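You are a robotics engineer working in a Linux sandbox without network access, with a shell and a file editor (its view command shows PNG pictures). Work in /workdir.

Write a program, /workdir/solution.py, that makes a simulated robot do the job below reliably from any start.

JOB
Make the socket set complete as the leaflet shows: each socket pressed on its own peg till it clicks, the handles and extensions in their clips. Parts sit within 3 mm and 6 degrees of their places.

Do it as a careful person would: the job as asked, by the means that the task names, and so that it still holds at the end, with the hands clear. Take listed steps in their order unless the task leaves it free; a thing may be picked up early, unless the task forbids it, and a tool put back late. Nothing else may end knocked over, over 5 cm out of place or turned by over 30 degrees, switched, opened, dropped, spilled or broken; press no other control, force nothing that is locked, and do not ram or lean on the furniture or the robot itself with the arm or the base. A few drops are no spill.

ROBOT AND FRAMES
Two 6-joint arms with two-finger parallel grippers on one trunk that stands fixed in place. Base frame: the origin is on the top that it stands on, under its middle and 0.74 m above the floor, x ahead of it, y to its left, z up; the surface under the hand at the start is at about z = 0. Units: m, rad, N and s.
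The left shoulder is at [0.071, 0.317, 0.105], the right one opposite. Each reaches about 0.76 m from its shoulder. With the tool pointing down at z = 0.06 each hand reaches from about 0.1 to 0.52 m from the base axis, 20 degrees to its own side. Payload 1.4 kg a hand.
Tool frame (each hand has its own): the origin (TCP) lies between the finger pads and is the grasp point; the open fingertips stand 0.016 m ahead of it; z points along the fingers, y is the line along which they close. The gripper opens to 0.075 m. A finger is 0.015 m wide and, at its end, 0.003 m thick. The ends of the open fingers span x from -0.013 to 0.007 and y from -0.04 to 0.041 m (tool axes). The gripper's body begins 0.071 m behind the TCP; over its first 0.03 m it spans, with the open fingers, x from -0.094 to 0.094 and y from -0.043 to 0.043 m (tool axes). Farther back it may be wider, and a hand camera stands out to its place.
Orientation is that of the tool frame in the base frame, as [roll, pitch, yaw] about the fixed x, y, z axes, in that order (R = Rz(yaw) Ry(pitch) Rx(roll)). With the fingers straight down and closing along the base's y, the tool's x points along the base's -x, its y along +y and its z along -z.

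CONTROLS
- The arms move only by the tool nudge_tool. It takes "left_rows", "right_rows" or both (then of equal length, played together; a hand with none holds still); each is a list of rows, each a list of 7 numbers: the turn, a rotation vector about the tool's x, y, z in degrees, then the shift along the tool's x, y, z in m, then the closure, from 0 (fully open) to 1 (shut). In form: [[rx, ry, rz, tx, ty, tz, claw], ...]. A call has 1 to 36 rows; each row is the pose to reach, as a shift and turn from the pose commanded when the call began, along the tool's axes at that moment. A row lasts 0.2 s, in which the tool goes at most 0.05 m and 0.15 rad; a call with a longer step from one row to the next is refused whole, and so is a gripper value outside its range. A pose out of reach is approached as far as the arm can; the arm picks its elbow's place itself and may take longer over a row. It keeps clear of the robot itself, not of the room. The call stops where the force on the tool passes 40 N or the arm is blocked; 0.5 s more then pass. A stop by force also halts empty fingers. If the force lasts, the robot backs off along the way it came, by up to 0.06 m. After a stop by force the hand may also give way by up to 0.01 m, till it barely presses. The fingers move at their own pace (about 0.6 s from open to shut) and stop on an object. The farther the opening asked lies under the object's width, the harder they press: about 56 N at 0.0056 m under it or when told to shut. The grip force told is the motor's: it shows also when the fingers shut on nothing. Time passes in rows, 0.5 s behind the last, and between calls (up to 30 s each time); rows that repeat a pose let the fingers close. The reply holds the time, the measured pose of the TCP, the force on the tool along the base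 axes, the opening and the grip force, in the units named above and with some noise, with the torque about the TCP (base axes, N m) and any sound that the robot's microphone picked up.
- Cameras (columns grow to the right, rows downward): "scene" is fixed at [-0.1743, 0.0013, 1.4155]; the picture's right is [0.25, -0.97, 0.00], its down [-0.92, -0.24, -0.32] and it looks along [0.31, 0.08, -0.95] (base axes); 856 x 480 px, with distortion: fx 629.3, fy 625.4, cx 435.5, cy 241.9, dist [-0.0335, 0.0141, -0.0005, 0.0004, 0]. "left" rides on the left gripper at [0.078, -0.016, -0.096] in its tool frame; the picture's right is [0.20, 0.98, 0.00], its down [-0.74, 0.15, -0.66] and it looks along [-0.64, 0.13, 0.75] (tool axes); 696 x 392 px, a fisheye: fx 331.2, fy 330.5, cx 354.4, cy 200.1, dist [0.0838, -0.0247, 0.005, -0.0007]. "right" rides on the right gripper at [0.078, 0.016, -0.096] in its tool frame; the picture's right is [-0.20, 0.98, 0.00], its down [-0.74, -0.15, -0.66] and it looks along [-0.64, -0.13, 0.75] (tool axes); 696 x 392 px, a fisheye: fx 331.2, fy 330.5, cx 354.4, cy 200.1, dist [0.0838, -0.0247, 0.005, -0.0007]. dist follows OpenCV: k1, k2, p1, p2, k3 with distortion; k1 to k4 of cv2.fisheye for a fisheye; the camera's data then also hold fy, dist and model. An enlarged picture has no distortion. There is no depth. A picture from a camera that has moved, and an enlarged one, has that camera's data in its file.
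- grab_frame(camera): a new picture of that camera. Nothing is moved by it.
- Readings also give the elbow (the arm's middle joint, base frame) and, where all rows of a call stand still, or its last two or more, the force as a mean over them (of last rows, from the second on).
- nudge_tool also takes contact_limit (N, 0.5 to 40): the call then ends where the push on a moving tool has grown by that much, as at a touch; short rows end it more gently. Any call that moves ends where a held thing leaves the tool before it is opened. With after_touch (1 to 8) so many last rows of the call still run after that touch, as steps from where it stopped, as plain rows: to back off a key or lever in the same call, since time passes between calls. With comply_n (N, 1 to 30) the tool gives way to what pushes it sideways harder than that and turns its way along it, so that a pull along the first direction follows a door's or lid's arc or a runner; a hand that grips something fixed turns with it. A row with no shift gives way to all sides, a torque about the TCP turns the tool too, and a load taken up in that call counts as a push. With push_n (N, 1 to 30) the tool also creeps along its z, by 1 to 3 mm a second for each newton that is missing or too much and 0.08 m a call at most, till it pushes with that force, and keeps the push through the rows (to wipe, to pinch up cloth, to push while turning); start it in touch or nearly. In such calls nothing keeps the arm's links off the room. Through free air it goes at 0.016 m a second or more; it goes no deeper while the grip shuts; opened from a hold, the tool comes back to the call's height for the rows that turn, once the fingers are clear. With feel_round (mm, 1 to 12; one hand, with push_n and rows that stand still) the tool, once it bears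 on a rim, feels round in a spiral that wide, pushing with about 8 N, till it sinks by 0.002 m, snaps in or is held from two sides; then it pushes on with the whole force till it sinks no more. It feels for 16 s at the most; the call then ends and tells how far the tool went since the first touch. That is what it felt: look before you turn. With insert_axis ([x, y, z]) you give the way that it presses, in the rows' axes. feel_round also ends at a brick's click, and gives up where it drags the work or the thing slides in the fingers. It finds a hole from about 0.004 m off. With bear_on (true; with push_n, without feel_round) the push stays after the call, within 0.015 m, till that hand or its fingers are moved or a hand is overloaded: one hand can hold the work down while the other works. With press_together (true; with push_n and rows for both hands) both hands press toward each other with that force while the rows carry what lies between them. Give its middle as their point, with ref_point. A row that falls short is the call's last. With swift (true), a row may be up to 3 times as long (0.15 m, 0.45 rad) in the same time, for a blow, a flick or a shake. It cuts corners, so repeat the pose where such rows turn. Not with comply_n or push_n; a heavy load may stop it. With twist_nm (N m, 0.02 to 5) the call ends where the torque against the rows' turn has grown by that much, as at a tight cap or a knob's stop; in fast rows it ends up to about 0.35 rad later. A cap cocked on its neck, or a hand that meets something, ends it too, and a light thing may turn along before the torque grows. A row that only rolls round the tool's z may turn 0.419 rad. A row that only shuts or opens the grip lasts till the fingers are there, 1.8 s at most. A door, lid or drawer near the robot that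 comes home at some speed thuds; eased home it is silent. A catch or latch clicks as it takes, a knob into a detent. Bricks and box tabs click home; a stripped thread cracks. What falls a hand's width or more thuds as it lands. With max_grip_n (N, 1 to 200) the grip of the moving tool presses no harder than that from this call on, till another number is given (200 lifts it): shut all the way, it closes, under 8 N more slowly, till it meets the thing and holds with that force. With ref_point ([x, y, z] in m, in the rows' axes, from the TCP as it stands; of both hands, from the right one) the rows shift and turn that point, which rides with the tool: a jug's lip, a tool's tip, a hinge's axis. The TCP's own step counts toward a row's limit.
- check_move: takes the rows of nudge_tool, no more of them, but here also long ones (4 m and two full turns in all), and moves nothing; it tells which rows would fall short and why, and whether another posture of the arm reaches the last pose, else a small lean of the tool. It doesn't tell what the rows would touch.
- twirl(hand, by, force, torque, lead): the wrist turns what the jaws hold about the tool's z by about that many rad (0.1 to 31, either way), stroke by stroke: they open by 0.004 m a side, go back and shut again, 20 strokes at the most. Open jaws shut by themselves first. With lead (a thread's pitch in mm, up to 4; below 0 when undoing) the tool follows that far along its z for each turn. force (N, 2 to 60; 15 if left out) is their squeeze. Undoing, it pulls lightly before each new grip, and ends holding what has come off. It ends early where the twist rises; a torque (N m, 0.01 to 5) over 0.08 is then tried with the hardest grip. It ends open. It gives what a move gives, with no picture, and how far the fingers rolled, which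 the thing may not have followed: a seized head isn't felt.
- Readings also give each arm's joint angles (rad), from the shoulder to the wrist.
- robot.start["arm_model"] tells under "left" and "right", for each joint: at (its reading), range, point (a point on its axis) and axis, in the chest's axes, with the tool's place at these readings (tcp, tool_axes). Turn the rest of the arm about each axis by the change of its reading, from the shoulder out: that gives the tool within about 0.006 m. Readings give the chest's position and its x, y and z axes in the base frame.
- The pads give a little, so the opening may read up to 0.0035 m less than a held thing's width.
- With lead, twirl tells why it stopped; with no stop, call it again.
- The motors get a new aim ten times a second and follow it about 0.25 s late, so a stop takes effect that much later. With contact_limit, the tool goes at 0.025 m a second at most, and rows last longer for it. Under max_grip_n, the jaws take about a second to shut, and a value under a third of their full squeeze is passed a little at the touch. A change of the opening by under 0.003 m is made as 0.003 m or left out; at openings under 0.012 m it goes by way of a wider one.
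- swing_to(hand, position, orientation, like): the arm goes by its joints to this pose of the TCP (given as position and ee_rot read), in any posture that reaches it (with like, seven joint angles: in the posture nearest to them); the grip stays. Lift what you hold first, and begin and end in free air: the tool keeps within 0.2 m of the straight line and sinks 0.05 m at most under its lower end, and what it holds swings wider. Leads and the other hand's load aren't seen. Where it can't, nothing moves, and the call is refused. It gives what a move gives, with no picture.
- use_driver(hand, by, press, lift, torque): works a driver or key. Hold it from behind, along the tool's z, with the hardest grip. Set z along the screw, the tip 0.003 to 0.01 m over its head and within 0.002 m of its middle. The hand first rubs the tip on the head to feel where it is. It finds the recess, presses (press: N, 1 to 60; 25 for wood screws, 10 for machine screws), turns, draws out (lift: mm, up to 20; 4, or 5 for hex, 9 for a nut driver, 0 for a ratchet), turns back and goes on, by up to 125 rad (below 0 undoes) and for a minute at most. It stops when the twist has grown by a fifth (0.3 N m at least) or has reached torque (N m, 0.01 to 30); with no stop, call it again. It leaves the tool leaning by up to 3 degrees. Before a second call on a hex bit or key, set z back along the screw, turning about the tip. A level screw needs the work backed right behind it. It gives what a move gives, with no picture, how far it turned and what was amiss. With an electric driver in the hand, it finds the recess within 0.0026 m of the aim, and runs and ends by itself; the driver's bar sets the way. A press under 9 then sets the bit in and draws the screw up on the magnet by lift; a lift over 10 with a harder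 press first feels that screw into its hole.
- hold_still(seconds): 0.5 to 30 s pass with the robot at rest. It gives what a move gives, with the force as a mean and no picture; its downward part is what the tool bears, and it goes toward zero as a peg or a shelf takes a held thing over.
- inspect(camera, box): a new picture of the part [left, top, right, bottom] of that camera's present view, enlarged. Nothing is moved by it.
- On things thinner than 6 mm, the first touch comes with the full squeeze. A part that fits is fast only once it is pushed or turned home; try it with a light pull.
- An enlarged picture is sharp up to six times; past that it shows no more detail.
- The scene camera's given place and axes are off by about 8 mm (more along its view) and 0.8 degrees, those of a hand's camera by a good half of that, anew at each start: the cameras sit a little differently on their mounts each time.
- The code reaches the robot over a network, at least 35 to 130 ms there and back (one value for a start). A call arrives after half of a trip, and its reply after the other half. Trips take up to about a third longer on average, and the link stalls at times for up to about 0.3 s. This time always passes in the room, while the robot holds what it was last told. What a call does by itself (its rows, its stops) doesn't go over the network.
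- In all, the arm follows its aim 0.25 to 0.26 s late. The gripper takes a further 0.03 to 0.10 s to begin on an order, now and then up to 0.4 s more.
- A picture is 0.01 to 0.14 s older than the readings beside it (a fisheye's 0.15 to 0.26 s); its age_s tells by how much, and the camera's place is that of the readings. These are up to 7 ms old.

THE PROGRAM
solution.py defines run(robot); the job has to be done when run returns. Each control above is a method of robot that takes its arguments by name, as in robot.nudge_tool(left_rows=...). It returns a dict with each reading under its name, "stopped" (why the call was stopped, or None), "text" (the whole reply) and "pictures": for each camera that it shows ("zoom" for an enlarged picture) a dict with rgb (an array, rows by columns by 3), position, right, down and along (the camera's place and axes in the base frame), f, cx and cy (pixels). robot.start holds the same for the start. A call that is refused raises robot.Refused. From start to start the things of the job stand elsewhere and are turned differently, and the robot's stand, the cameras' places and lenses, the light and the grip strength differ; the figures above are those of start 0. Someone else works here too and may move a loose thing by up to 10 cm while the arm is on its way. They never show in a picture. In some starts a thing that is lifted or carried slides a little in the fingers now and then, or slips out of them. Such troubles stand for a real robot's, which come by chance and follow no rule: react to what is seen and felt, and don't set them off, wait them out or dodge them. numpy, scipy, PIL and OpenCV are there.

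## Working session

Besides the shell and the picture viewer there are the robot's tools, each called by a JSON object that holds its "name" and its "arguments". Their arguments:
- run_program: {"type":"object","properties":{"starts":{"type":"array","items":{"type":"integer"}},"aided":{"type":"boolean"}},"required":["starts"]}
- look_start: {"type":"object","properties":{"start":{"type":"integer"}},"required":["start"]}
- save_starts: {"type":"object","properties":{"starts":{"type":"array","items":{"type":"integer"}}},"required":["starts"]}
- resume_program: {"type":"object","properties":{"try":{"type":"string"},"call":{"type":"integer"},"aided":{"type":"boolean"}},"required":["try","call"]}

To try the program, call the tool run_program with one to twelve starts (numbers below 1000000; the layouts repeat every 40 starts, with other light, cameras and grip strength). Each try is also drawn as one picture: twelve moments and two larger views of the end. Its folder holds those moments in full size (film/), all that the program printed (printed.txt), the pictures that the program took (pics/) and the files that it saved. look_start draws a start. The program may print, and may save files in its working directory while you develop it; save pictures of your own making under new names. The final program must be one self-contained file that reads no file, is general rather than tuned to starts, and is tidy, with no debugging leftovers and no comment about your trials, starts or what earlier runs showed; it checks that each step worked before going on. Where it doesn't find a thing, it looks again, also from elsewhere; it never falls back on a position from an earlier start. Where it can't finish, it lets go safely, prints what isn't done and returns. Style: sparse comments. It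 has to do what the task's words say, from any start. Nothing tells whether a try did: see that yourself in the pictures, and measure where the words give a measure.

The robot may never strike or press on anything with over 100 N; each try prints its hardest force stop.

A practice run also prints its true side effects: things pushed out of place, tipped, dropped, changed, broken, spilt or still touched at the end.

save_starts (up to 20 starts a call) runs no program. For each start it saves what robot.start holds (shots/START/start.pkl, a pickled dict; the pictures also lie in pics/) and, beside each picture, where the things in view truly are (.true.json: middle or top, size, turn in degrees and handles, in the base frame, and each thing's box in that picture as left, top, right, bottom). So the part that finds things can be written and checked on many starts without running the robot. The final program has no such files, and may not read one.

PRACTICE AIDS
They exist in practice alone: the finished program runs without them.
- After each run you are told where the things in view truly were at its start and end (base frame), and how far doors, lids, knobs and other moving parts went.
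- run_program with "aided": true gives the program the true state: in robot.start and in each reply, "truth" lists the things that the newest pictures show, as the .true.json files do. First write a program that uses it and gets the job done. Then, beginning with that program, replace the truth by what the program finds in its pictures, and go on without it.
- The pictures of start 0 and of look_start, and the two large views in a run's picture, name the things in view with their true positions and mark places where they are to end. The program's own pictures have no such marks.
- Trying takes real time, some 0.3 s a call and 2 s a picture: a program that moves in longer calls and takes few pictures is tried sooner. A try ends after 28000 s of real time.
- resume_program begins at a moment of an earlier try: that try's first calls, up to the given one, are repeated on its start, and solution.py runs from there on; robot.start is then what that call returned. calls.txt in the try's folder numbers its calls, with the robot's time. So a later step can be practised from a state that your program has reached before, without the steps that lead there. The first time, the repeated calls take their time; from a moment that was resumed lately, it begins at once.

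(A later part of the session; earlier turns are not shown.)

```bash
cd /workdir && cat src/h_look.py && cat src/f_zstray.py
```

```text
# ---------------------------------------------------------------- looking around

HOLDER_SPOTS = grid(np.linspace(-0.16, 0.16, 7), np.linspace(-0.085, 0.085, 4), [0])


def levelled(pose, eye):
    """The pose, swung about the eye that saw it until it lies flat, and set on the table."""
    pose = shift(eye) @ turn(np.cross(pose[:3, 2], Z)) @ shift(-eye) @ pose
    return shift(pose[:3, 3] * [1, 1, 0]) @ about(Z, np.arctan2(pose[1, 0], pose[0, 0]))


class Lookout:
    """Chooses views, keeps the arms calibrated and finds things."""

    def __init__(self, robot):
        self.robot = robot
        self.arms = [Arm(robot, 'left'), Arm(robot, 'right')]
        self.world = World(self.arms)
        self.rng = np.random.default_rng(0)

    def travel(self, arm, goal, opening=None):
        opening = arm.opening if opening is None else opening
        for other in self.arms:
            if other is not arm and abs(other.joints - other.parking).max() > 0.1:
                other.swing(self.world.route(other, other.parking, other.opening, self.rng))
                other.aim_known = False
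        if not arm.aim_known:
            arm.resync()
        arm.swing(self.world.route(arm, goal, opening, self.rng), opening)

    def get_clear(self, arm):
        """Lifts a hand that has been stopped, step by step along the freest of the ways that lead up."""
        for _ in range(6):
            pose = arm.pose
            if pose[2, 3] > 0.07 and self.world.slack(arm, arm.joints[None], arm.opening)[0] > 6 * MM:
                return
            ways = unit(np.vstack([Z, Z + self.rng.normal(0, 0.8, (80, 3))]))
            ways = ways[arm.reaches(shift(0.025 * ways) @ pose, 0.0)]
            if len(ways):
                room = sum(self.world.slack(arm, arm.joints_for(shift(step * ways) @ pose), arm.opening).clip(max=0.01)
                           for step in (0.008, 0.025))
                with suppress(Trouble):
                    arm.line(shift(0.025 * ways[np.argmax(room + 0.03 * ways[:, 2])]) @ pose, learn=False)

    def draw_in(self):
        for arm in self.arms:
            arm.resync(rise=0.01)
            goal = arm.parking
            arm.swing([np.r_[arm.joints[0], goal[1:5], arm.joints[5]], goal], opening=5 * MM)

    def view_choices(self, arm, points, count=2500):
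        """Random joint poses, and how well each of them shows each point."""
        r, bearing, z, yaw, tilt = self.rng.uniform([0.11, -1.9, 0.115, -1.8, -0.15], [0.45, 1.9, 0.19, 1.8, 0.5], (count, 5)).T
        places = arm.base[:3, 3] * [1, 1, 0] + np.c_[r * np.cos(bearing), r * np.sin(bearing), z]
        tools = downward(places, bearing + yaw, tilt) @ about(X, self.rng.normal(0, 0.1, count))
        tools = tools[arm.reaches(tools, 0.08) & (places[:, 0] > 0.09)]
        tools = tools[self.world.slack(arm, arm.joints_for(tools), 5 * MM, wary=True) > 0.02]
        local = apply(inv(tools @ arm.mount), points)
        rays = at(tools, arm.mount[:3, 3])[:, None] - points
        distance, slant = norm(rays, axis=-1), np.arccos(unit(rays)[..., 2])
        pixels = arm.lens.image_of(local)
        tip = arm.lens.image_of(at(inv(arm.mount), Z * 0.016))
        behind_fingers = pixels[..., 1] > tip[1] - 25 + 0.5 * np.maximum(abs(pixels[..., 0] - tip[0]) - 30, 0)
        visible = arm.lens.inside(pixels, 18) & ~behind_fingers & ~self.world.hidden(at(tools, arm.mount[:3, 3]), points)
        quality = visible * np.clip((0.42 - distance) / 0.17, 0, 1)
        return arm.joints_for(tools), quality * np.clip(np.minimum(slant - 0.2, 1.1 - slant) / 0.2, 0, 1)

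    def tour(self, arm, stops):
        """Visits the joint poses, nearest first, and yields a picture from each."""
        stops = list(stops)
        while stops:
            stop = stops.pop(np.argmin([norm((q - arm.joints) * [2, 1, 1, 1, 1, 1]) for q in stops]))
            try:
                self.travel(arm, stop, 5 * MM)
            except Trouble as trouble:
                note('TOUR', str(trouble))
                report(trouble)
                for stopped in self.arms:
                    self.get_clear(stopped)
                continue
            yield arm.look()

    def mark_others(self, part, views):
        """Strikes the holder, the leaflet and the other parts from the views' backdrops."""
        world = self.world
        solids = [solid for other in world.parts if other is not part and other.pose is not None
                  for _, solid in part_solids(other, other.pose)]
        solids += tiles(world.holder, -HOLDER_HALF, HOLDER_HALF, [0, RIM_TOP])
        solids += tiles(world.leaflet @ about(X, LEAFLET_LEAN), LEAFLET_SIZE * [-0.5, 0], LEAFLET_SIZE * [0.5, 0.5], [0])
        for view in views:
            view.backdrop = np.where(silhouette(view, solids, 2), -1, view.codes)

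    def fit_holder(self, arm, view, start, loose):
        poses = {part: view.tool @ arm.hold if part is arm.held else part.pose for part in self.world.parts}
        solids = [solid for part, pose in poses.items() if pose is not None for _, solid in part_solids(part, pose)]
        spread, reaches = ((0.03, 0.1), (20, 12, 8, 5, 3, 2, 2)) if loose else ((0.003, 0.012), (8, 5, 3, 2))
        fit = fit_edges(view, lambda T: holder_edges(self.world.parts, at(inv(T), view.eye)), start, view.tool,
                        np.repeat(spread, 3), reaches, silhouette(view, solids, 3) | (view.codes < 0))
        note('   holder', loose, fit.inliers, fit.share, (inv(view.tool) @ fit.pose @ inv(start) @ view.tool)[:3, 3] / MM)
        return fit if fit.inliers > (200 if loose else 60) and fit.share > 0.45 else None

    def sight_holder(self, arm, view, search=False):
        """Corrects the view's pose by the holder's print, and the arm's calibration with it."""
        world = self.world
        start = search_holder(view, world.parts, world.holder, 0.07, 10 * DEG) if search else world.holder
        fit = self.fit_holder(arm, view, start, search)
        if fit is None:
            return False
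        view.pose = world.holder @ inv(fit.pose) @ view.pose
        view.tool = view.pose @ inv(arm.mount)
        arm.calibrate(view.joints, view.pose, fit.information)
        return True

    def follow_holder(self, arm, view):
        """Sights the holder in a view that must show it, and takes its place anew if it has been moved."""
        world = self.world
        if self.sight_holder(arm, view):
            return
        fit = self.fit_holder(arm, view, search_holder(view, world.parts, world.holder, 0.11, 15 * DEG), loose=True)
        if fit:
            note('MOVED', (levelled(fit.pose, view.eye) - world.holder)[:3, 3] / MM)
            world.holder = levelled(fit.pose, view.eye)
            for part in world.parts:
                if part.seated:
                    part.pose = world.home(part)
            self.sight_holder(arm, view)

    def holder_view(self, points, bonus=lambda eyes: 0):
        """The best view that either arm can get of some points on the holder."""
        choices = []
        for arm in self.arms:
            joints, quality = self.view_choices(arm, points, 5000)
            merit = quality.min(1) + quality.mean(1) + bonus(at(arm.pose_for(joints), arm.mount[:3, 3]))
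            choices.append((merit.max() + 0.15 * arm.aim_known, arm, joints[merit.argmax()]))
        _, arm, joints = max(choices, key=lambda item: item[0])
        self.travel(arm, joints, 5 * MM)
        view = arm.look()
        self.follow_holder(arm, view)
        return view

    def find_holder(self):
        """Turns each hand towards the table's middle, and takes the holder's place from the better view of it."""
        world = self.world
        for swing in (0.7, 1.05, 0.3):
            found = []
            for arm in self.arms:
                arm.swing([arm.parking - np.eye(6)[0] * arm.side * swing])
                view = arm.look()
                arm.swing([arm.parking])
                guess = search_holder(view, world.parts, shift(X * 0.3) @ about(Z, -np.pi / 2), 0.36, 20 * DEG)
                fit = self.fit_holder(arm, view, guess, loose=True)
                if fit:
                    found.append((fit.inliers, levelled(fit.pose, view.eye)))
            if found:
                world.holder = max(found, key=lambda item: item[0])[1]
                world.table_middle = world.holder[:3, 3]
                return
        raise Trouble('the holder is not to be found')

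    def calibrate(self, arm, count=10):
        """Sights the holder from postures that differ widely, and gives the views."""
        views = []
        for batch in (1, 2, count - 3, 3, 3):
            if len(arm.sightings) > count - 3:
                break
            joints, quality = self.view_choices(arm, apply(self.world.holder, HOLDER_SPOTS))
            shown = quality.mean(1)
            keep = shown > (0.55 if batch > 1 else 0.8) * shown.max()
            joints, shown = joints[keep], shown[keep]
            taken = [q for q, _, _ in arm.sightings]
            stops = []
            for _ in range(batch):
                novelty = np.min([norm((joints - q) * [1, 1.5, 1.5, 2, 2, 0.8], axis=1) for q in taken + stops] or [shown], 0)
                stops.append(joints[novelty.argmax()])
            for view in self.tour(arm, stops):
                views.append(view)
                if not self.sight_holder(arm, view, search=len(arm.sightings) < 4):
                    self.sight_holder(arm, view, search=True)
        if len(arm.sightings) < count / 2:
            raise Trouble(f'the {arm.hand} hand cannot make out the holder')
        return views

    def scan(self, spots, sides=2.0):
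        """Takes views that together show each spot from more than one side."""
        cells = np.unique(np.round(spots / 0.03), axis=0) * 0.03 + Z * 0.02
        need = np.full(len(cells), sides)
        views = []
        for arm in sorted(self.arms, key=lambda a: -abs(a.joints - a.parking).max()):
            own = cells[:, 1] * arm.side > -0.05
            if need[own].sum() < 3:
                continue
            joints, quality = self.view_choices(arm, cells)
            stops = []
            while len(joints):
                gain = np.minimum(quality, need)[:, own].sum(1)
                best = gain.argmax()
                if gain[best] < min(6, 0.12 * len(cells)):
                    break
                stops.append(joints[best])
                need = np.maximum(need - quality[best], 0)
                quality[norm(joints - joints[best], axis=1) < 0.5] = 0
            for view in self.tour(arm, stops):
                self.sight_holder(arm, view)
                views.append(view)
        return views

    def survey(self):
        """Finds the holder, the leaflet and the parts."""
        world = self.world
        self.draw_in()
        self.find_holder()
        views = [view for arm in self.arms for view in self.calibrate(arm)]
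        world.leaflet = search_leaflet(views, world.holder)
        spots = world.free(world.spots())
        views += self.scan(spots[(abs(spots[:, :2] - [0.295, world.table_middle[1]]) < [0.255, 0.54]).all(1)])
        for arm in self.arms:
            arm.gain = white_balance([view for view in views if view.arm is arm], world.holder)
        views = [view.arm.place_view(view) for view in views]
        for part in sorted(world.parts, key=lambda p: (-p.length, -p.radius)):
            self.identify(part, views, spots)

    def identify(self, part, views, spots):
        """Whether the part rests on one of the spots in its ordinary way."""
        self.mark_others(part, views)
        spots = self.world.free(spots)
        score, pose = locate(part, views, spots) if len(spots) else (0, None)
        note('  identify', part.name, score * 10)
        if score > 0.45:
            part.pose, part.stray = pose, False
        return score > 0.45

    def check_others(self, part, views):
        """Forgets the loose parts that have left their places, and finds the larger ones, which could pass for this part."""
        things = scenery(self.world, part)
        for view in views:
            account_for(view, *things)
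        for other in self.world.parts:
            if other.pose is None or other.seated or other.stray:
                continue
            if evidence(other, other.pose[None], views)[1][0] > 2 * other.length * other.radius:
                self.mark_others(other, views)
                if polish(other, other.pose, views, strict=False)[0] < 0.2:
                    note('DISPLACED', other.name)
                    compare(self, other, other.pose)
                    other.lose()
                    other.missing = other.weight > part.weight and not self.find(other)

    def find(self, part):
        """Looks for a part in widening circles, and more closely at what may be it."""
        world, views, finds = self.world, [], []
        with suppress(Trouble):
            views.append(self.holder_view(apply(world.holder, HOLDER_SPOTS)))
        for radius in (0.12, 0.25, 2.0):
            spots = world.spots(part.last_seen, radius + part.length / 3)
            views += self.scan(spots)
            self.check_others(part, views)
            score, pose = seek(world, part, views, spots, self.rng)
            if score > 0.06:
                spots = world.spots(at(pose, Z * part.length / 2), 0.02 + part.length / 2)
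                views += self.scan(spots, 3.0)
                finds.append((*seek(world, part, views, spots, self.rng), spots))
                if finds[-1][0] > 0.22:
                    break
        score, pose, spots = max(finds, key=lambda item: item[0], default=(0, None, None))
        if score < 0.07:
            return False
        if not (rests_as_usual(part, pose) and self.identify(part, views, spots)):
            part.pose, part.stray = stray_pose(part, pose), True
        elif isinstance(part, Ratchet):
            part.roll = drive_roll(part, views)
            part.stray = part.toppled
            note('  roll', part.roll / DEG)
        compare(self, part, part.pose)
        return True

# ---------------------------------------------------------------- a dropped part, in any pose

SHEEN = 35
# The solid pieces of a mount, as ranges of width and height within its box.
CLIP, END_STOP = [([-1, -0.7], [-1, 1]), ([0.7, 1], [-1, 1]), ([-1, 1], [-1, 0])], [([-1, 1], [-1, 1])]


def scenery(world, without):
    """The known things as (colour, points of a convex piece): first what lies flat, then what stands up."""
    holder = world.holder
    flat = [('table', piece) for piece in tiles(world.table, *TABLE, [0])]
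    flat += [('rim', piece) for piece in tiles(holder, -HOLDER_HALF, HOLDER_HALF, [0, RIM_TOP])]
    flat += [('plate', piece) for piece in tiles(holder, RIM_WIDTH - HOLDER_HALF, HOLDER_HALF - RIM_WIDTH, [RIM_TOP])]
    flat += [(None, piece) for lean in (0, LEAFLET_LEAN)
             for piece in tiles(world.leaflet @ about(X, lean), LEAFLET_SIZE * [-0.51, 0], LEAFLET_SIZE * [0.51, 0.7], [0])]
    flat += [('bar' if colour == 'steel' else colour,
              apply(holder, grid([u0, u1], [v - width / 2, v + width / 2], [PLATE / MM]) * MM))
             for u0, u1, v, width, colour in PRINTED_BARS]
    flat += [('bar', apply(holder @ shift(np.r_[PRINTED_DISC[:2], 0] * MM), cylinder(PRINTED_DISC[2] * MM, [PLATE])))]
    flat += [(None, apply(shift(arm.base[:3, 3] * [1, 1, 0]), grid([-0.048, 0.048], [-0.113, 0.113], [0]))) for arm in world.arms]
    standing = [(None, column + cylinder(0.058, [0, 0.1])) for column in world.columns]
    for part in world.parts:
        home = world.home(part)
        if isinstance(part, Socket):
            ring = max(part.top_radius, 11 * MM) + 0.7 * MM
            flat += [('steel', apply(home, grid([-9 * MM, 9 * MM], -ring - np.array([4, 13]) * MM, [0]))),
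                     (part.colour, apply(home, cylinder(ring + 1.5 * MM, [0]))),
                     ('plate', apply(home, cylinder(ring - 1.5 * MM, [0])))]
            standing += [(part.colour, apply(home, cylinder(PEG_RADIUS, [0, PEG_TOP - PLATE])))] * (not part.seated)
        else:
            standing += [('clip', apply(holder, middle + half * grid([-1, 1], *piece)))
                         for k, (middle, half) in enumerate(part.mounts) for piece in (CLIP if k < len(part.clips) else END_STOP)]
        if part is not without and part.pose is not None:
            standing += part_solids(part, part.pose)
    return flat, standing


def account_for(view, flat, standing):
    """Notes for each pixel how far off the nearest known thing is, and how well the known things explain its colour."""
    names = [None, *SHADES]
    labels = np.zeros(view.codes.shape, np.uint8)
    view.depth = np.full(view.codes.shape, 9, np.float32)
    distances = [norm(points.mean(0) - view.eye) for _, points in standing]
    far_to_near = [(9, piece) for piece in flat] + sorted(zip(distances, standing), key=lambda item: -item[0])
    for distance, (colour, points) in far_to_near:
        for polygon in outlines(view, [points]):
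            cv2.fillConvexPoly(labels, polygon, names.index('metal' if colour == 'steel' else colour))
            cv2.fillConvexPoly(view.depth, polygon, distance)
    view.explained = np.zeros(view.codes.shape, np.float32)
    for label in np.unique(labels):
        near = cv2.dilate(np.uint8(labels == label), np.ones((5, 5), np.uint8))
        view.explained = np.fmax(view.explained, near * (likeness(names[label], SHEEN)[view.codes] if label else 1))
    # A grey socket differs from the plate only by being a little lighter.
    bare = cv2.erode(np.uint8(labels == names.index('plate')), np.ones((7, 7), np.uint8)) > 0
    light = np.uint8(view.smooth(0.6).mean(2).clip(0, 255))
    view.explained[bare & (light > cv2.medianBlur(light, 41) + 14.0)] = 0
    view.explained = cv2.morphologyEx(view.explained, cv2.MORPH_CLOSE, np.ones((3, 3), np.uint8))


def skin(part):
    """Samples of the side that faces x and of both ends, as points, normals, areas and colours."""
    samples = []
    for z0, z1, r, colour in part.sections:
        count = int((z1 - z0) / (part.length / 14 + 3 * MM)) + 1
        finish = 'metal' if (z0, colour) == (0, 'black') else colour or 'steel'
        for point in on_side([-70, -36, 0, 36, 70], r, z0 + (np.arange(count) + 0.5) * (z1 - z0) / count):
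            samples.append((point, point * [1, 1, 0] / r, 0.63 * r * (z1 - z0) / count, finish))
    for way, z, (_, _, r, colour) in ((-1, 0, part.sections[0]), (1, part.length, part.sections[-1])):
        samples += [(point, way * Z, 0.5 * r * r, colour or 'steel') for point in on_side(range(0, 360, 60), 0.75 * r, [z])]
    return [np.array(column) for column in zip(*samples)]


def evidence(part, poses, views):
    """How much that is otherwise unexplained the part accounts for at each pose, and how much of it is seen there."""
    points, normals, areas, colours = skin(part)
    total, seen = np.zeros((2, len(poses)))
    middles = at(poses, Z * part.length / 2)
    for view in views:
        near = nearness(view, middles) * view.inside(view.project(middles), -60)
        k = np.flatnonzero(near)
        eyes = ((view.eye - middles[k])[:, None] @ poses[k, :3, :3])[:, 0]
        frames = poses[k] @ about(Z, np.arctan2(eyes[:, 1], eyes[:, 0]))
        places, outward = apply(frames, points), normals @ frames[:, :3, :3].swapaxes(1, 2)
        distance = norm(view.eye - places, axis=-1)
        sight = (view.eye - places) / distance[..., None]
        facing = (sight * outward).sum(-1)
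        x, y = np.moveaxis(np.clip(view.project(places) + 0.5, 0, view.size - 1).astype(int), -1, 0)
        codes, like = view.codes[y, x], np.zeros(x.shape)
        for colour in set(colours):
            like[:, colours == colour] = likeness('metal' if colour == 'steel' else colour, SHEEN)[codes[:, colours == colour]]
        # Steel mirrors its surroundings, except where it mirrors the sky.
        sure = np.where(colours == 'steel', np.clip(2 * (2 * facing * outward[..., 2] - sight[..., 2]) + 0.5, 0, 1), 1)
        weight = near[k, None] * np.maximum(facing, 0) * areas * (codes >= 0) * (distance < view.depth[y, x])
        against = sure * (0.5 * (1 - like) + 0.1 * (colours == 'steel'))
        total[k] += np.nansum(weight * (like * (1 - view.explained[y, x]) - against), 1)
        seen[k] += weight.sum(1)
    return total, seen


def grounded(world, part, poses):
    """The poses, moved to rest on the table, or to lie at most a little above the holder's plate."""
    heights, radii = np.array([(z, r) for z0, z1, r, _ in part.sections for z in (z0, z1)]).T
    rings = apply(poses, np.outer(heights, Z))
    outside = (abs(apply(inv(world.holder), rings)[..., :2]) - HOLDER_HALF).max(-1)
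    gap = (rings[..., 2] - radii * norm(poses[:, None, :2, 2], axis=-1) - PLATE * (outside < 0)).min(1)
    return raised(poses, np.clip(gap, 0, 0.05 * (outside.min(1) < 0)) - gap)


def refine(world, part, poses, views, rng, spreads, free=1.0):
    """Breeds the best pose from the given ones."""
    centre = shift(Z * part.length / 2)
    for spread in spreads:
        best = poses[np.argsort(-evidence(part, poses, views)[0])[:int(8 + 15000 * spread)]]
        middles = np.repeat(best, 12, 0) @ centre
        moves = rng.normal(0, spread, (len(middles), 6)) * free * np.repeat([1, 2 / part.length], 3)
        middles[:, :3, :3] = turn(moves[:, 3:])[:, :3, :3] @ middles[:, :3, :3]
        poses = np.vstack([best, grounded(world, part, shift(moves[:, :3]) @ middles @ inv(centre))])
    return poses[evidence(part, poses, views)[0].argmax()]


def seek(world, part, views, spots, rng):
    """The likeliest pose of the part above the spots, as (score, pose)."""
    things = scenery(world, part)
    points = (spots[:, None] + np.outer([0.012, 0.024, 0.036, 0.048, 0.06], Z)).reshape(-1, 3)
    strange, count = np.zeros((2, len(points)))
    for view in views:
        account_for(view, *things)
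        x, y = np.clip(view.project(points) + 0.5, 0, view.size - 1).astype(int).T
        like = np.max([likeness(colour, SHEEN)[view.codes] for colour in ('metal', part.key[3])], 0)
        weight = nearness(view, points) * (view.codes[y, x] >= 0) * (norm(points - view.eye, axis=1) < view.depth[y, x])
        strange += weight * cv2.blur(np.nan_to_num(like) * (1 - view.explained), (7, 7))[y, x]
        count += weight
    seeds = points[rng.choice(np.argsort(-strange / (count + 1))[:300], 9000)]
    yaw, pitch, along = rng.uniform([-np.pi, -1, 0.15], [np.pi, 1, 0.85], (len(seeds), 3)).T
    pitch = np.pi / 2 + pitch * (np.pi / 2 if isinstance(part, Socket) else 0.4)
    poses = shift(seeds) @ about(Z, yaw) @ about(Y, pitch) @ shift(-np.outer(along, Z * part.length))
    centre = shift(Z * part.length / 2)
    pose = refine(world, part, grounded(world, part, poses), views, rng, np.geomspace(6 * MM, 1.5 * MM, 7))
    turns = np.array([0 * X, 2 * X, X, -X, Y, -Y][:6 if isinstance(part, Socket) else 2]) * np.pi / 2
    poses = np.array([refine(world, part, start[None], views, rng, np.geomspace(3 * MM, 0.5 * MM, 10))
                      for start in grounded(world, part, pose @ centre @ turn(turns) @ inv(centre))])
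    odds = np.where(poses[:, 2, 2] < -0.7, 0.8, 1)
    if isinstance(part, Tool):
        slides, slopes = grid(np.arange(-20, 21, 2) * MM, np.arange(-12, 13, 2) * DEG).T
        in_clips = world.home(part) @ part.sloped(slopes) @ shift(np.outer(slides, Z))
        poses, odds = np.vstack([poses, in_clips]), np.r_[odds, np.full(len(in_clips), 1.28)]
    total, seen = evidence(part, poses, views)
    best = (total * odds).argmax()
    note('  seek', part.name, (100 * total / (seen + part.length * part.radius))[[best, *range(len(turns))]], at(poses[best], centre[:3, 3]) / MM, poses[best, :3, 2])
    return total[best] / (seen[best] + part.length * part.radius), poses[best]


def rests_as_usual(part, pose):
    difference = pose - part.rest
    return abs(difference[2, 2]) < 0.15 and at(difference, Z * part.length / 2)[2] < 6 * MM


def stray_pose(part, pose):
    """The pose of a part that is not resting as usual, with x upward. A socket on the bare table takes the stance that fits."""
    middle = at(pose, Z * part.length / 2)
    place = shift(middle * [1, 1, 0]) @ about(Z, np.arctan2(pose[1, 2], pose[0, 2]))
    if isinstance(part, Socket) and rests_as_usual(part, pose):
        return place @ part.upside_down
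    if isinstance(part, Socket) and -0.4 < pose[2, 2] < 0 and middle[2] < part.radius + 3 * MM:
        return place @ shift(-X * part.length / 2) @ part.on_its_side
    return pose @ about(Z, np.arctan2(pose[2, 1], pose[2, 0]))
```

```bash
cd /workdir && cat src/b_model.py && cat src/d_parts.py && cat fin.sh mk.sh
```

```text
# ---------------------------------------------------------------- the set

COLOURS = dict(red=(190, 45, 40), orange=(215, 120, 40), yellow=(210, 180, 60), green=(55, 140, 70),
               teal=(55, 160, 155), blue=(45, 90, 175), purple=(115, 70, 155), pink=(205, 130, 155),
               brown=(115, 72, 45), white=(205, 208, 205), black=(28, 28, 28), grey=(115, 122, 128),
               plate=(62, 65, 66), steel=(165, 172, 178), rim=(35, 65, 115), table=(135, 95, 85))
# How the parts' surfaces look, from deep shade to full light.
SHADES = dict(red=[(42, 2, 1), (115, 8, 3), (205, 55, 45)], orange=[(72, 32, 1), (160, 72, 3), (220, 120, 40)],
              yellow=[(62, 46, 1), (155, 120, 4), (210, 180, 65)], green=[(8, 42, 17), (20, 100, 40), (55, 145, 70)],
              teal=[(10, 42, 42), (24, 100, 100), (55, 165, 160)], blue=[(4, 20, 48), (10, 48, 112), (45, 92, 180)],
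              purple=[(32, 15, 36), (68, 34, 78), (115, 70, 155)], pink=[(88, 45, 58), (160, 86, 112), (210, 135, 160)],
              brown=[(30, 13, 3), (72, 33, 9), (100, 55, 22)], white=[(96, 91, 88), (150, 146, 142), (225, 225, 222)],
              grey=[(42, 42, 44), (70, 71, 75), (108, 113, 118)], black=[(2, 2, 2), (19, 13, 12), (40, 39, 39)],
              plate=[(28, 29, 30), (42, 43, 44), (50, 52, 53)], rim=[(12, 25, 55), (45, 80, 140)],
              table=[(60, 34, 27), (125, 75, 63), (165, 120, 110)],
              bar=[(120, 122, 125), (175, 178, 180)], clip=[(20, 20, 21), (80, 83, 87)], drive=[(18, 18, 18), (70, 70, 70)],
              steel=[(92, 94, 98), (150, 155, 160), (255, 255, 255)],
              metal=[(14, 15, 16), (60, 65, 70), (140, 145, 150), (255, 255, 255)],
              red_grip=[(55, 3, 2), (150, 15, 10), (205, 60, 52), (180, 72, 64), (135, 42, 37), (105, 22, 21)],
              yellow_grip=[(80, 60, 2), (165, 130, 5), (218, 182, 65), (200, 175, 110), (150, 122, 48)])
HOLDER_HALF = np.array([185, 112]) * MM
PLATE = 12 * MM
RIM_TOP, RIM_WIDTH = 16 * MM, 3.7 * MM
PEG_RADIUS = 6 * MM
PEG_TOP = 25 * MM
TALLEST = 80 * MM
LEAFLET_SIZE = np.array([0.42, 0.297])
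LEAFLET_LEAN = 60 * DEG
LYING = about(Y, np.pi / 2) @ about(Z, np.pi)


@dataclass(eq=False)
class Part:
    """A solid of revolution about its own z axis, as (from, to, radius, colour) sections."""
    name: str
    sections: list
    home: np.ndarray
    pose: np.ndarray = None
    seated: bool = False
    stray: bool = False  # not resting on the table in its ordinary way
    roll: float = 0.0  # about its axis, which only matters for the ratchet
    last_seen: np.ndarray = None
    missing: bool = False  # looked for in vain

    @property
    def length(self):
        return self.sections[-1][1]

    @property
    def radius(self):
        return max(section[2] for section in self.sections)

    @property
    def weights(self):
        return np.array([(z1 - z0) * np.pi * r * r * (1.5e4 if 'grip' in str(colour) else 5e4)
                         for z0, z1, r, colour in self.sections])

    @property
    def weight(self):
        return self.weights.sum()

    @property
    def balance(self):
        return np.average([(z0 + z1) / 2 for z0, z1, *_ in self.sections], weights=self.weights)

    def radius_at(self, z):
        return next(r for _, z1, r, _ in self.sections if min(z, self.length) <= z1)

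    @property
    def middle(self):
        return at(self.pose, Z * self.length / 2)

    @property
    def toppled(self):
        return self.pose[2, 2] < 0.7 if isinstance(self, Socket) else self.roll != 0

    def lose(self):
        self.last_seen, self.pose, self.seated, self.roll = self.middle, None, False, 0.0


class Socket(Part):
    def __init__(self, colour, size, u, v, deep=False):
        height = 66 if deep else 42 if size >= 24 else 38
        top = 0.665 * size + 1
        foot = min(max(top, 11), 15)
        body = 'black' if deep else 'steel'
        sections = [(0, 20, foot, body), (20, height - 14, top, body),
                    (height - 14, height - 2.8, top + 0.12, colour), (height - 2.8, height, top, body)]
        super().__init__(f'{"deep " if deep else ""}{colour} socket', [(a * MM, b * MM, r * MM, c) for a, b, r, c in sections],
                         shift([u * MM, v * MM, PLATE]))
        self.colour, self.deep, self.top_radius = colour, deep, top * MM
        self.key = self.sections[2]
        self.stances = [np.eye(4), shift(Z * self.radius) @ LYING, shift(Z * self.length) @ about(X, np.pi)]
        self.rest, self.on_its_side, self.upside_down = self.stances
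        self.datum, self.clearance = 0.0, 17 * MM
        self.mounts = [(self.home[:3, 3], np.array([PEG_RADIUS, PEG_TOP - PLATE]))]


class Tool(Part):
    """Borders are where its leading colour ends, as (direction, corners of the profile)."""

    def __init__(self, name, sections, home, pitch, clips, grips, borders):
        super().__init__(name, [(a * MM, b * MM, r * MM, c) for a, b, r, c in sections], shift(np.r_[home, 30.5] * MM) @ LYING)
        self.clips, self.grips = np.array(clips) * MM, np.array(grips) * MM
        self.borders = [(way, np.array(corners) * MM) for way, corners in borders]
        self.datum, self.clearance = self.clips.mean(), 14 * MM
        self.key = self.sections[self.sections[0][3] == 'steel']
        self.rest = shift(Z * self.sections[0][2]) @ about(Y, pitch * DEG) @ LYING
        self.stances = [self.rest]
        self.mounts = [(at(self.home, Z * z) - Z * 7.5 * MM, np.array([4 * MM, self.radius_at(z) + 4.7 * MM, 12 * MM]))
                       for z in self.clips]
        self.mounts += [(at(self.home, Z * z) - Z * 10.5 * MM, np.array([1.5, 8, 8]) * MM)
                        for z in (-3.3 * MM, self.length + 3.3 * MM)]

    def sloped(self, slopes):
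        """Motions that raise one end of the tool while it still bears on the other end's clip."""
        pivots = shift(np.outer(np.where(slopes > 0, *self.clips), Z))
        return pivots @ about(Y, slopes) @ inv(pivots)


class Ratchet(Tool):
    """Its drive square stands up from the head."""
    drive, drive_width = np.array([17, 0, 212]) * MM, 12.7 * MM


def make_parts():
    """All parts in the leaflet's order, with their homes in the holder's frame."""
    back_row = zip(('red', 'orange', 'yellow', 'green', 'teal', 'blue', 'purple', 'pink'),
                   (32, 30, 27, 24, 22, 19, 17, 15), (-150.6, -96.75, -46.15, 0.45, 43.7, 83.7, 120.3, 154.4))
    front_row = zip(('brown', 'white', 'black', 'grey', 'red', 'yellow', 'green', 'blue'),
                    (14, 13, 12, 10, 21, 19, 17, 13), (np.arange(8) - 3.5) * 43.33)
    return ([Socket(colour, size, u, 78) for colour, size, u in back_row]
            + [Socket(colour, size, u, 14, deep=u > 0) for colour, size, u in front_row]
            + [Tool('short extension', [(0, 20, 11, 'steel'), (20, 76, 8, 'steel'), (76, 90, 6.4, 'steel')],
                    (78.9, -38), 3.0, (27.5, 61), (42, 44, 46), [(-1, [(0, 10.5)]), (1, [(90, 6.4)])]),
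               Ratchet('ratchet handle', [(0, 98, 12.7, 'red_grip'), (98, 194, 7.5, 'steel'), (194, 230, 18, None)],
                       (-170.3, -38), 0.7, (30, 170), (122,), [(1, [(93, 11.8), (98.3, 8)])]),
               Tool('spinner handle', [(0, 80, 13, 'yellow_grip'), (80, 146, 8, 'steel'), (146, 160, 6.4, 'steel')],
                    (7.8, -84), 0.0, (25, 124.5), (62,), [(1, [(77, 13), (84, 8)])]),
               Tool('long extension', [(0, 20, 11, 'steel'), (20, 146, 8, 'steel'), (146, 160, 6.4, 'steel')],
                    (-168.2, -84), 1.7, (35, 125), (54, 64, 94, 106), [(-1, [(0, 10.5)]), (1, [(160, 6.4)])])])


# ---------------------------------------------------------------- recognising parts

@cache
def likeness(colour, sheen=0):
    """How well each coded pixel value suits a surface; the last entry is for pixels that the hand covers."""
    cube = grid(*[np.arange(2, 256, 4)] * 3).astype(np.float32)
    shades = [*SHADES[colour], np.add(SHADES[colour][-1], sheen)]
    shades = np.linspace(shades[:-1], shades[1:], 10).reshape(-1, 3)
    miss = np.min([norm(cube - shade, axis=1) / (9 + 0.075 * norm(shade)) for shade in shades], 0)
    return np.append(1 / (1 + miss ** 4), np.nan).astype(np.float32)


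def colour_codes(image):
    return np.clip(image / 4, 0, 63).astype(np.int32) @ np.int32([64 * 64, 64, 1])


def likeness_at(view, colour, points, behind=False):
    """Likeness of the pixels that show the points. Behind a part, only those count that show no other known thing."""
    x, y = np.moveaxis(np.clip(view.project(points) + 0.5, 0, view.size - 1).astype(int), -1, 0)
    return likeness(colour)[(view.backdrop if behind else view.codes)[y, x]]


def on_side(angles, radius, heights):
    a, z = grid(np.multiply(angles, DEG), heights).T
    return np.c_[radius * np.cos(a), radius * np.sin(a), z]


def features(part):
    """Patches as (colour, points in it, points around it, is an end face), with x towards the eye."""
    found, upright = [], isinstance(part, Socket)
    for k, (z0, z1, r, colour) in enumerate(part.sections):
        if colour is None or z1 - z0 < 9 * MM or (upright and colour == 'steel'):
            continue
        heights = np.linspace(z0 + 3 * MM, z1 - 3 * MM, int((z1 - z0) / 0.016) + 2)
        ends = [z for j, z in ((k - 1, z0 - 4 * MM), (k + 1, z1 + 4 * MM))
                if not 0 <= j < len(part.sections) or part.sections[j][3] not in (colour, None)]
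        around = np.vstack([on_side([-90, 90], r + 3.5 * MM, heights), on_side([-30, 0, 30], r, ends)])
        found.append((colour, on_side(np.linspace(-1, 1, 4) * (32 if colour == 'steel' else 50), r, heights), around, False))
    if upright:
        r, z = part.top_radius, [part.length]
        found.append(('metal', on_side(range(0, 360, 36), 0.9 * r - 0.8 * MM, z),
                      on_side(range(80, 281, 40), r + 3 * MM, z), True))
    return found


def nearness(view, points):
    return np.clip((0.46 - norm(view.eye - points, axis=-1)) / 0.25, 0, 1)


def agreement(part, poses, views, strict=True):
    """How well the views show the part at each pose, from 0 to 1. If strict, a patch out of sight counts against it."""
    patches = features(part)
    middles = at(poses, Z * part.length / 2)
    sums, weights = np.zeros((2, len(patches), len(poses)))
    for view in views:
        weight = nearness(view, middles) * view.inside(view.project(middles), -40)
        k = np.flatnonzero(weight)
        if not len(k):
            continue
        sight = unit(view.eye - middles[k])
        along = (sight * poses[k, :3, 2]).sum(1)
        facing = ((sight + Z)[:, None] @ poses[k, :3, :3])[:, 0]
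        frames = poses[k] @ about(Z, np.arctan2(facing[:, 1], facing[:, 0]))
        for j, (colour, within, around, end) in enumerate(patches):
            a, b = likeness_at(view, colour, apply(frames, within)), likeness_at(view, colour, apply(frames, around), behind=end)
            seen = np.isfinite(a).mean(1)
            w = weight[k] * seen ** 2 * np.clip(2 * (abs(along) if end else np.sqrt(1 - along ** 2)) - 0.3, 0, 1)
            sums[j, k] += w * (np.nansum(a, 1) / (seen * len(within) + 1e-6) - np.nansum(b, 1) / (np.isfinite(b).sum(1) + 1e-6))
            weights[j, k] += w
    shares = np.ones_like(weights) if strict else np.minimum(weights, 0.5) ** 2 + 1e-9
    return np.exp(np.average(np.log(np.maximum(sums / (weights + 0.15), 0.02)), 0, shares))


def presence(colour, centres, radius, views):
    """How much the views show the colour at the near side of upright cylinders."""
    sums, weights = np.zeros((2, len(centres)))
    for view in views:
        weight = nearness(view, centres)
        k = np.flatnonzero(weight)
        value = likeness_at(view, colour, centres[k] + radius * unit((view.eye - centres[k]) * [1, 1, 0]))
        sums[k] += weight[k] * np.nan_to_num(value)
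        weights[k] += weight[k] * np.isfinite(value)
    return sums / (weights + 0.3)


def locate(part, views, spots):
    """The likeliest pose in which the part rests on the spots in its ordinary way, as (score, pose)."""
    z0, z1, radius, colour = part.key
    count = 60 if isinstance(part, Tool) else 1
    key = at(part.rest, Z * (z0 + z1) / 2)
    spun = about(Z, np.arange(count) * 2 * np.pi / count) @ shift(-key * [1, 1, 0]) @ part.rest
    centres = spots + Z * key[2]
    value = presence(colour, centres, radius * (count == 1), views)
    likely = np.argsort(-value)[:max(1, (value > 0.25).sum())]
    around = centres[likely, None] + on_side(range(0, 360, 60), radius + 0.015, [0])
    value = value[likely] - presence(colour, around.reshape(-1, 3), 0, views).reshape(-1, 6).mean(1)
    likely = likely[np.argsort(-value)[:min(30000 // count, 1500)]]
    poses = (shift(spots[likely])[:, None] @ spun).reshape(-1, 4, 4)
    scores = agreement(part, poses, views)
    middles = at(poses, Z * part.length / 2)
    found = []
    for _ in range(2):
        best = scores.argmax()
        found.append(polish(part, poses[best], views))
        scores[(norm(middles - middles[best], axis=1) < 0.022) & (poses[:, :3, 2] @ poses[best, :3, 2] > 0)] = 0
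    return max(found, key=lambda item: item[0])


def polish(part, pose, views, strict=True):
    """Slides and turns the part on its surface to where it agrees best, as (score, pose)."""
    for step in (2.5 * MM, 1.2 * MM, 0.6 * MM):
        k = np.arange(-2, 3) * step
        moves = grid(k, k, [0], [0], [0], k[::2] / part.length if isinstance(part, Tool) else [0])
        pivot = shift(at(pose, Z * part.length / 2))
        poses = pivot @ untwist(moves) @ inv(pivot) @ pose
        scores = agreement(part, poses, views, strict)
        pose = poses[scores.argmax()]
    return scores.max(), pose


def slide_along(part, pose, view):
    """Slides a lying tool along its axis to where its borders show, as (score, pose)."""
    eye = at(inv(pose), view.eye)
    facing = np.arctan2(eye[1], eye[0] + 0.5 * norm(eye[:2])) / DEG
    moves = np.arange(-14, 14, 0.25) * MM
    poses = pose @ shift(np.outer(moves, Z))
    score, total = 0 * moves, 0.1
    for way, corners in part.borders:
        z, r = max(corners, key=lambda c: way * (c[0] - eye[2]) / (norm(eye[:2]) - c[1]))
        within, beyond = (likeness_at(view, part.key[3], apply(poses, on_side(
            facing + np.linspace(-20, 20, 5), r, z + side * way * np.arange(0.25, 5, 0.25) * MM))) for side in (-1, 1))
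        seen = np.isfinite(within + beyond)
        weight = seen[abs(moves) < 5 * MM].mean() ** 2 * unit(eye - Z * z)[0] ** 4
        score += weight * np.nansum(within - beyond, 1) / np.maximum(seen.sum(1), 0.4 * seen.shape[1])
        total += weight
    return score.max() / total, poses[score.argmax()]


def drive_roll(ratchet, views):
    """Whether the ratchet lies upright or on either side, told by where its dark drive square shows."""
    rolls = np.array([0, -100, 100]) * DEG
    poses = shift(np.outer(rolls != 0, Z * 7 * MM)) @ ratchet.pose @ about(Z, rolls)
    centres = apply(poses, ratchet.drive + grid([0], *[np.arange(-4, 5, 2) * MM] * 2))
    points = centres[:, :, None] + grid(*[[-3 * MM, 3 * MM]] * 3)
    dark = presence('drive', points.reshape(-1, 3), 0, views).reshape(points.shape[:3]).mean(2).max(1)
    return rolls[np.argmax(dark + 0.1 * (rolls == 0))]


def shaft_slope(part, home, view):
    """The angle by which a tool's shaft rises from its clips, found as the one along which its shading runs most evenly."""
    z0, z1, radius, _ = part.sections[1]
    eye = at(inv(home), view.eye)
    around = np.arctan2(eye[1], eye[0]) + np.arcsin(np.linspace(-0.95, 0.6, 24) * np.sign(eye[1]))
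    points = on_side(around / DEG, radius, np.linspace(z0 + 7 * MM, z1 - 5 * MM, 40))
    slopes = np.arange(-12, 12.1, 0.25) * DEG
    pixels = view.project(apply(home @ part.sloped(slopes), points))
    shading = np.diff(sample(view.smooth(0.6).mean(2), pixels).reshape(len(slopes), 24, 40), axis=1)
    return slopes[(abs(shading.mean(2)).sum(1) / (abs(shading).mean(2).sum(1) + 1e-6)).argmax()]


def part_edges(part, pose, view):
    """The part's outlines and colour borders as the view shows them, each with the colour just inside it."""
    eye = at(inv(pose), view.eye)
    facing, across = np.arctan2(eye[1], eye[0]) / DEG, np.hypot(eye[0], eye[1])
    pieces = []

    def add(points, along, outward, colour):
        pieces.append((points, *np.broadcast_arrays(along, outward, points)[:2], np.full(len(points), colour, object)))

    for k, (z0, z1, r, colour) in enumerate(part.sections):
        limb = np.arccos(min(r / across, 1)) / DEG
        plain = colour in ('steel', None) or (colour == 'black' and part.key[3] != 'black')
        arc = facing + np.linspace(-0.85, 0.85, 25) * limb
        if not plain or z1 - z0 > 9 * MM:
            sides = on_side([facing - limb, facing + limb], r, np.linspace(z0 + 2 * MM, z1 - 2 * MM, int((z1 - z0) / 0.002)))
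            add(sides, Z, sides * [1, 1, 0], None if plain else colour)
        for z, way in ((z0, -1), (z1, 1)):
            if not plain or (k, way) == (0, -1):
                ring = on_side(arc, r - 0.7 * MM * (z == 0), [z])
                add(ring, np.cross(Z, ring), way * Z, None if plain else colour)
    if eye[2] > part.length and isinstance(part, Socket):
        ring = on_side(facing + np.linspace(105, 255, 30), part.top_radius - 0.9 * MM, [part.length])
        add(ring, np.cross(Z, ring), ring * [1, 1, 0], None if part.deep else 'steel')
    points, *rest = [np.concatenate(column) for column in zip(*pieces)]
    rays = points[:, None] + unit(eye - points)[:, None] * np.geomspace(2 * MM, 0.06, 14)[:, None]
    hidden = np.any([(rays[..., 2] > z0) & (rays[..., 2] < z1) & (norm(rays[..., :2], axis=2) < r - 0.5 * MM)
                     for z0, z1, r, _ in part.sections], (0, 2))
    *geometry, colours = [column[~hidden] for column in (points, *rest)]

    def judge(profile):
        strength = norm(profile[:, 2:] - profile[:, :-2], axis=2)
        codes = np.pad(colour_codes(profile), ((0, 0), (4, 4)), 'edge')
        likely = np.full(strength.shape, 0.6)
        for colour in set(colours) - {None}:
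            like = likeness(colour)[codes[colours == colour]]
            likely[colours == colour] = like[:, :-10] * (1 - 0.8 * like[:, 10:])
        return strength, strength * likely / 2

    return *geometry, judge


def fit_part(part, view, start, frame, spread):
    per_mm = view.lens['f'] * MM / norm(view.eye - frame[:3, 3])
    return fit_edges(view, lambda T: part_edges(part, T, view), start, frame, np.array(spread),
                     np.round(np.array([4, 2.5, 1.2, 0.6, 0.5]) * per_mm + 1), view.codes < 0, blur=0.6 + 0.08 * per_mm)


#!/bin/bash
# the final file: src without the debugging calls
cd /workdir; python - <<'P'
import re,glob
s=''.join(open(f).read() for f in sorted(glob.glob('src/*.py')))
s=re.sub(r'(?m)^ *(note|compare|state|checkpoint)\(.*\n','',s)
open('solution.py','w').write(s.rstrip('\n')+'\n')
P
python dev/lint.py
#!/bin/bash
cd /workdir; cat src/*.py "$@" > solution.py; python dev/lint.py
```

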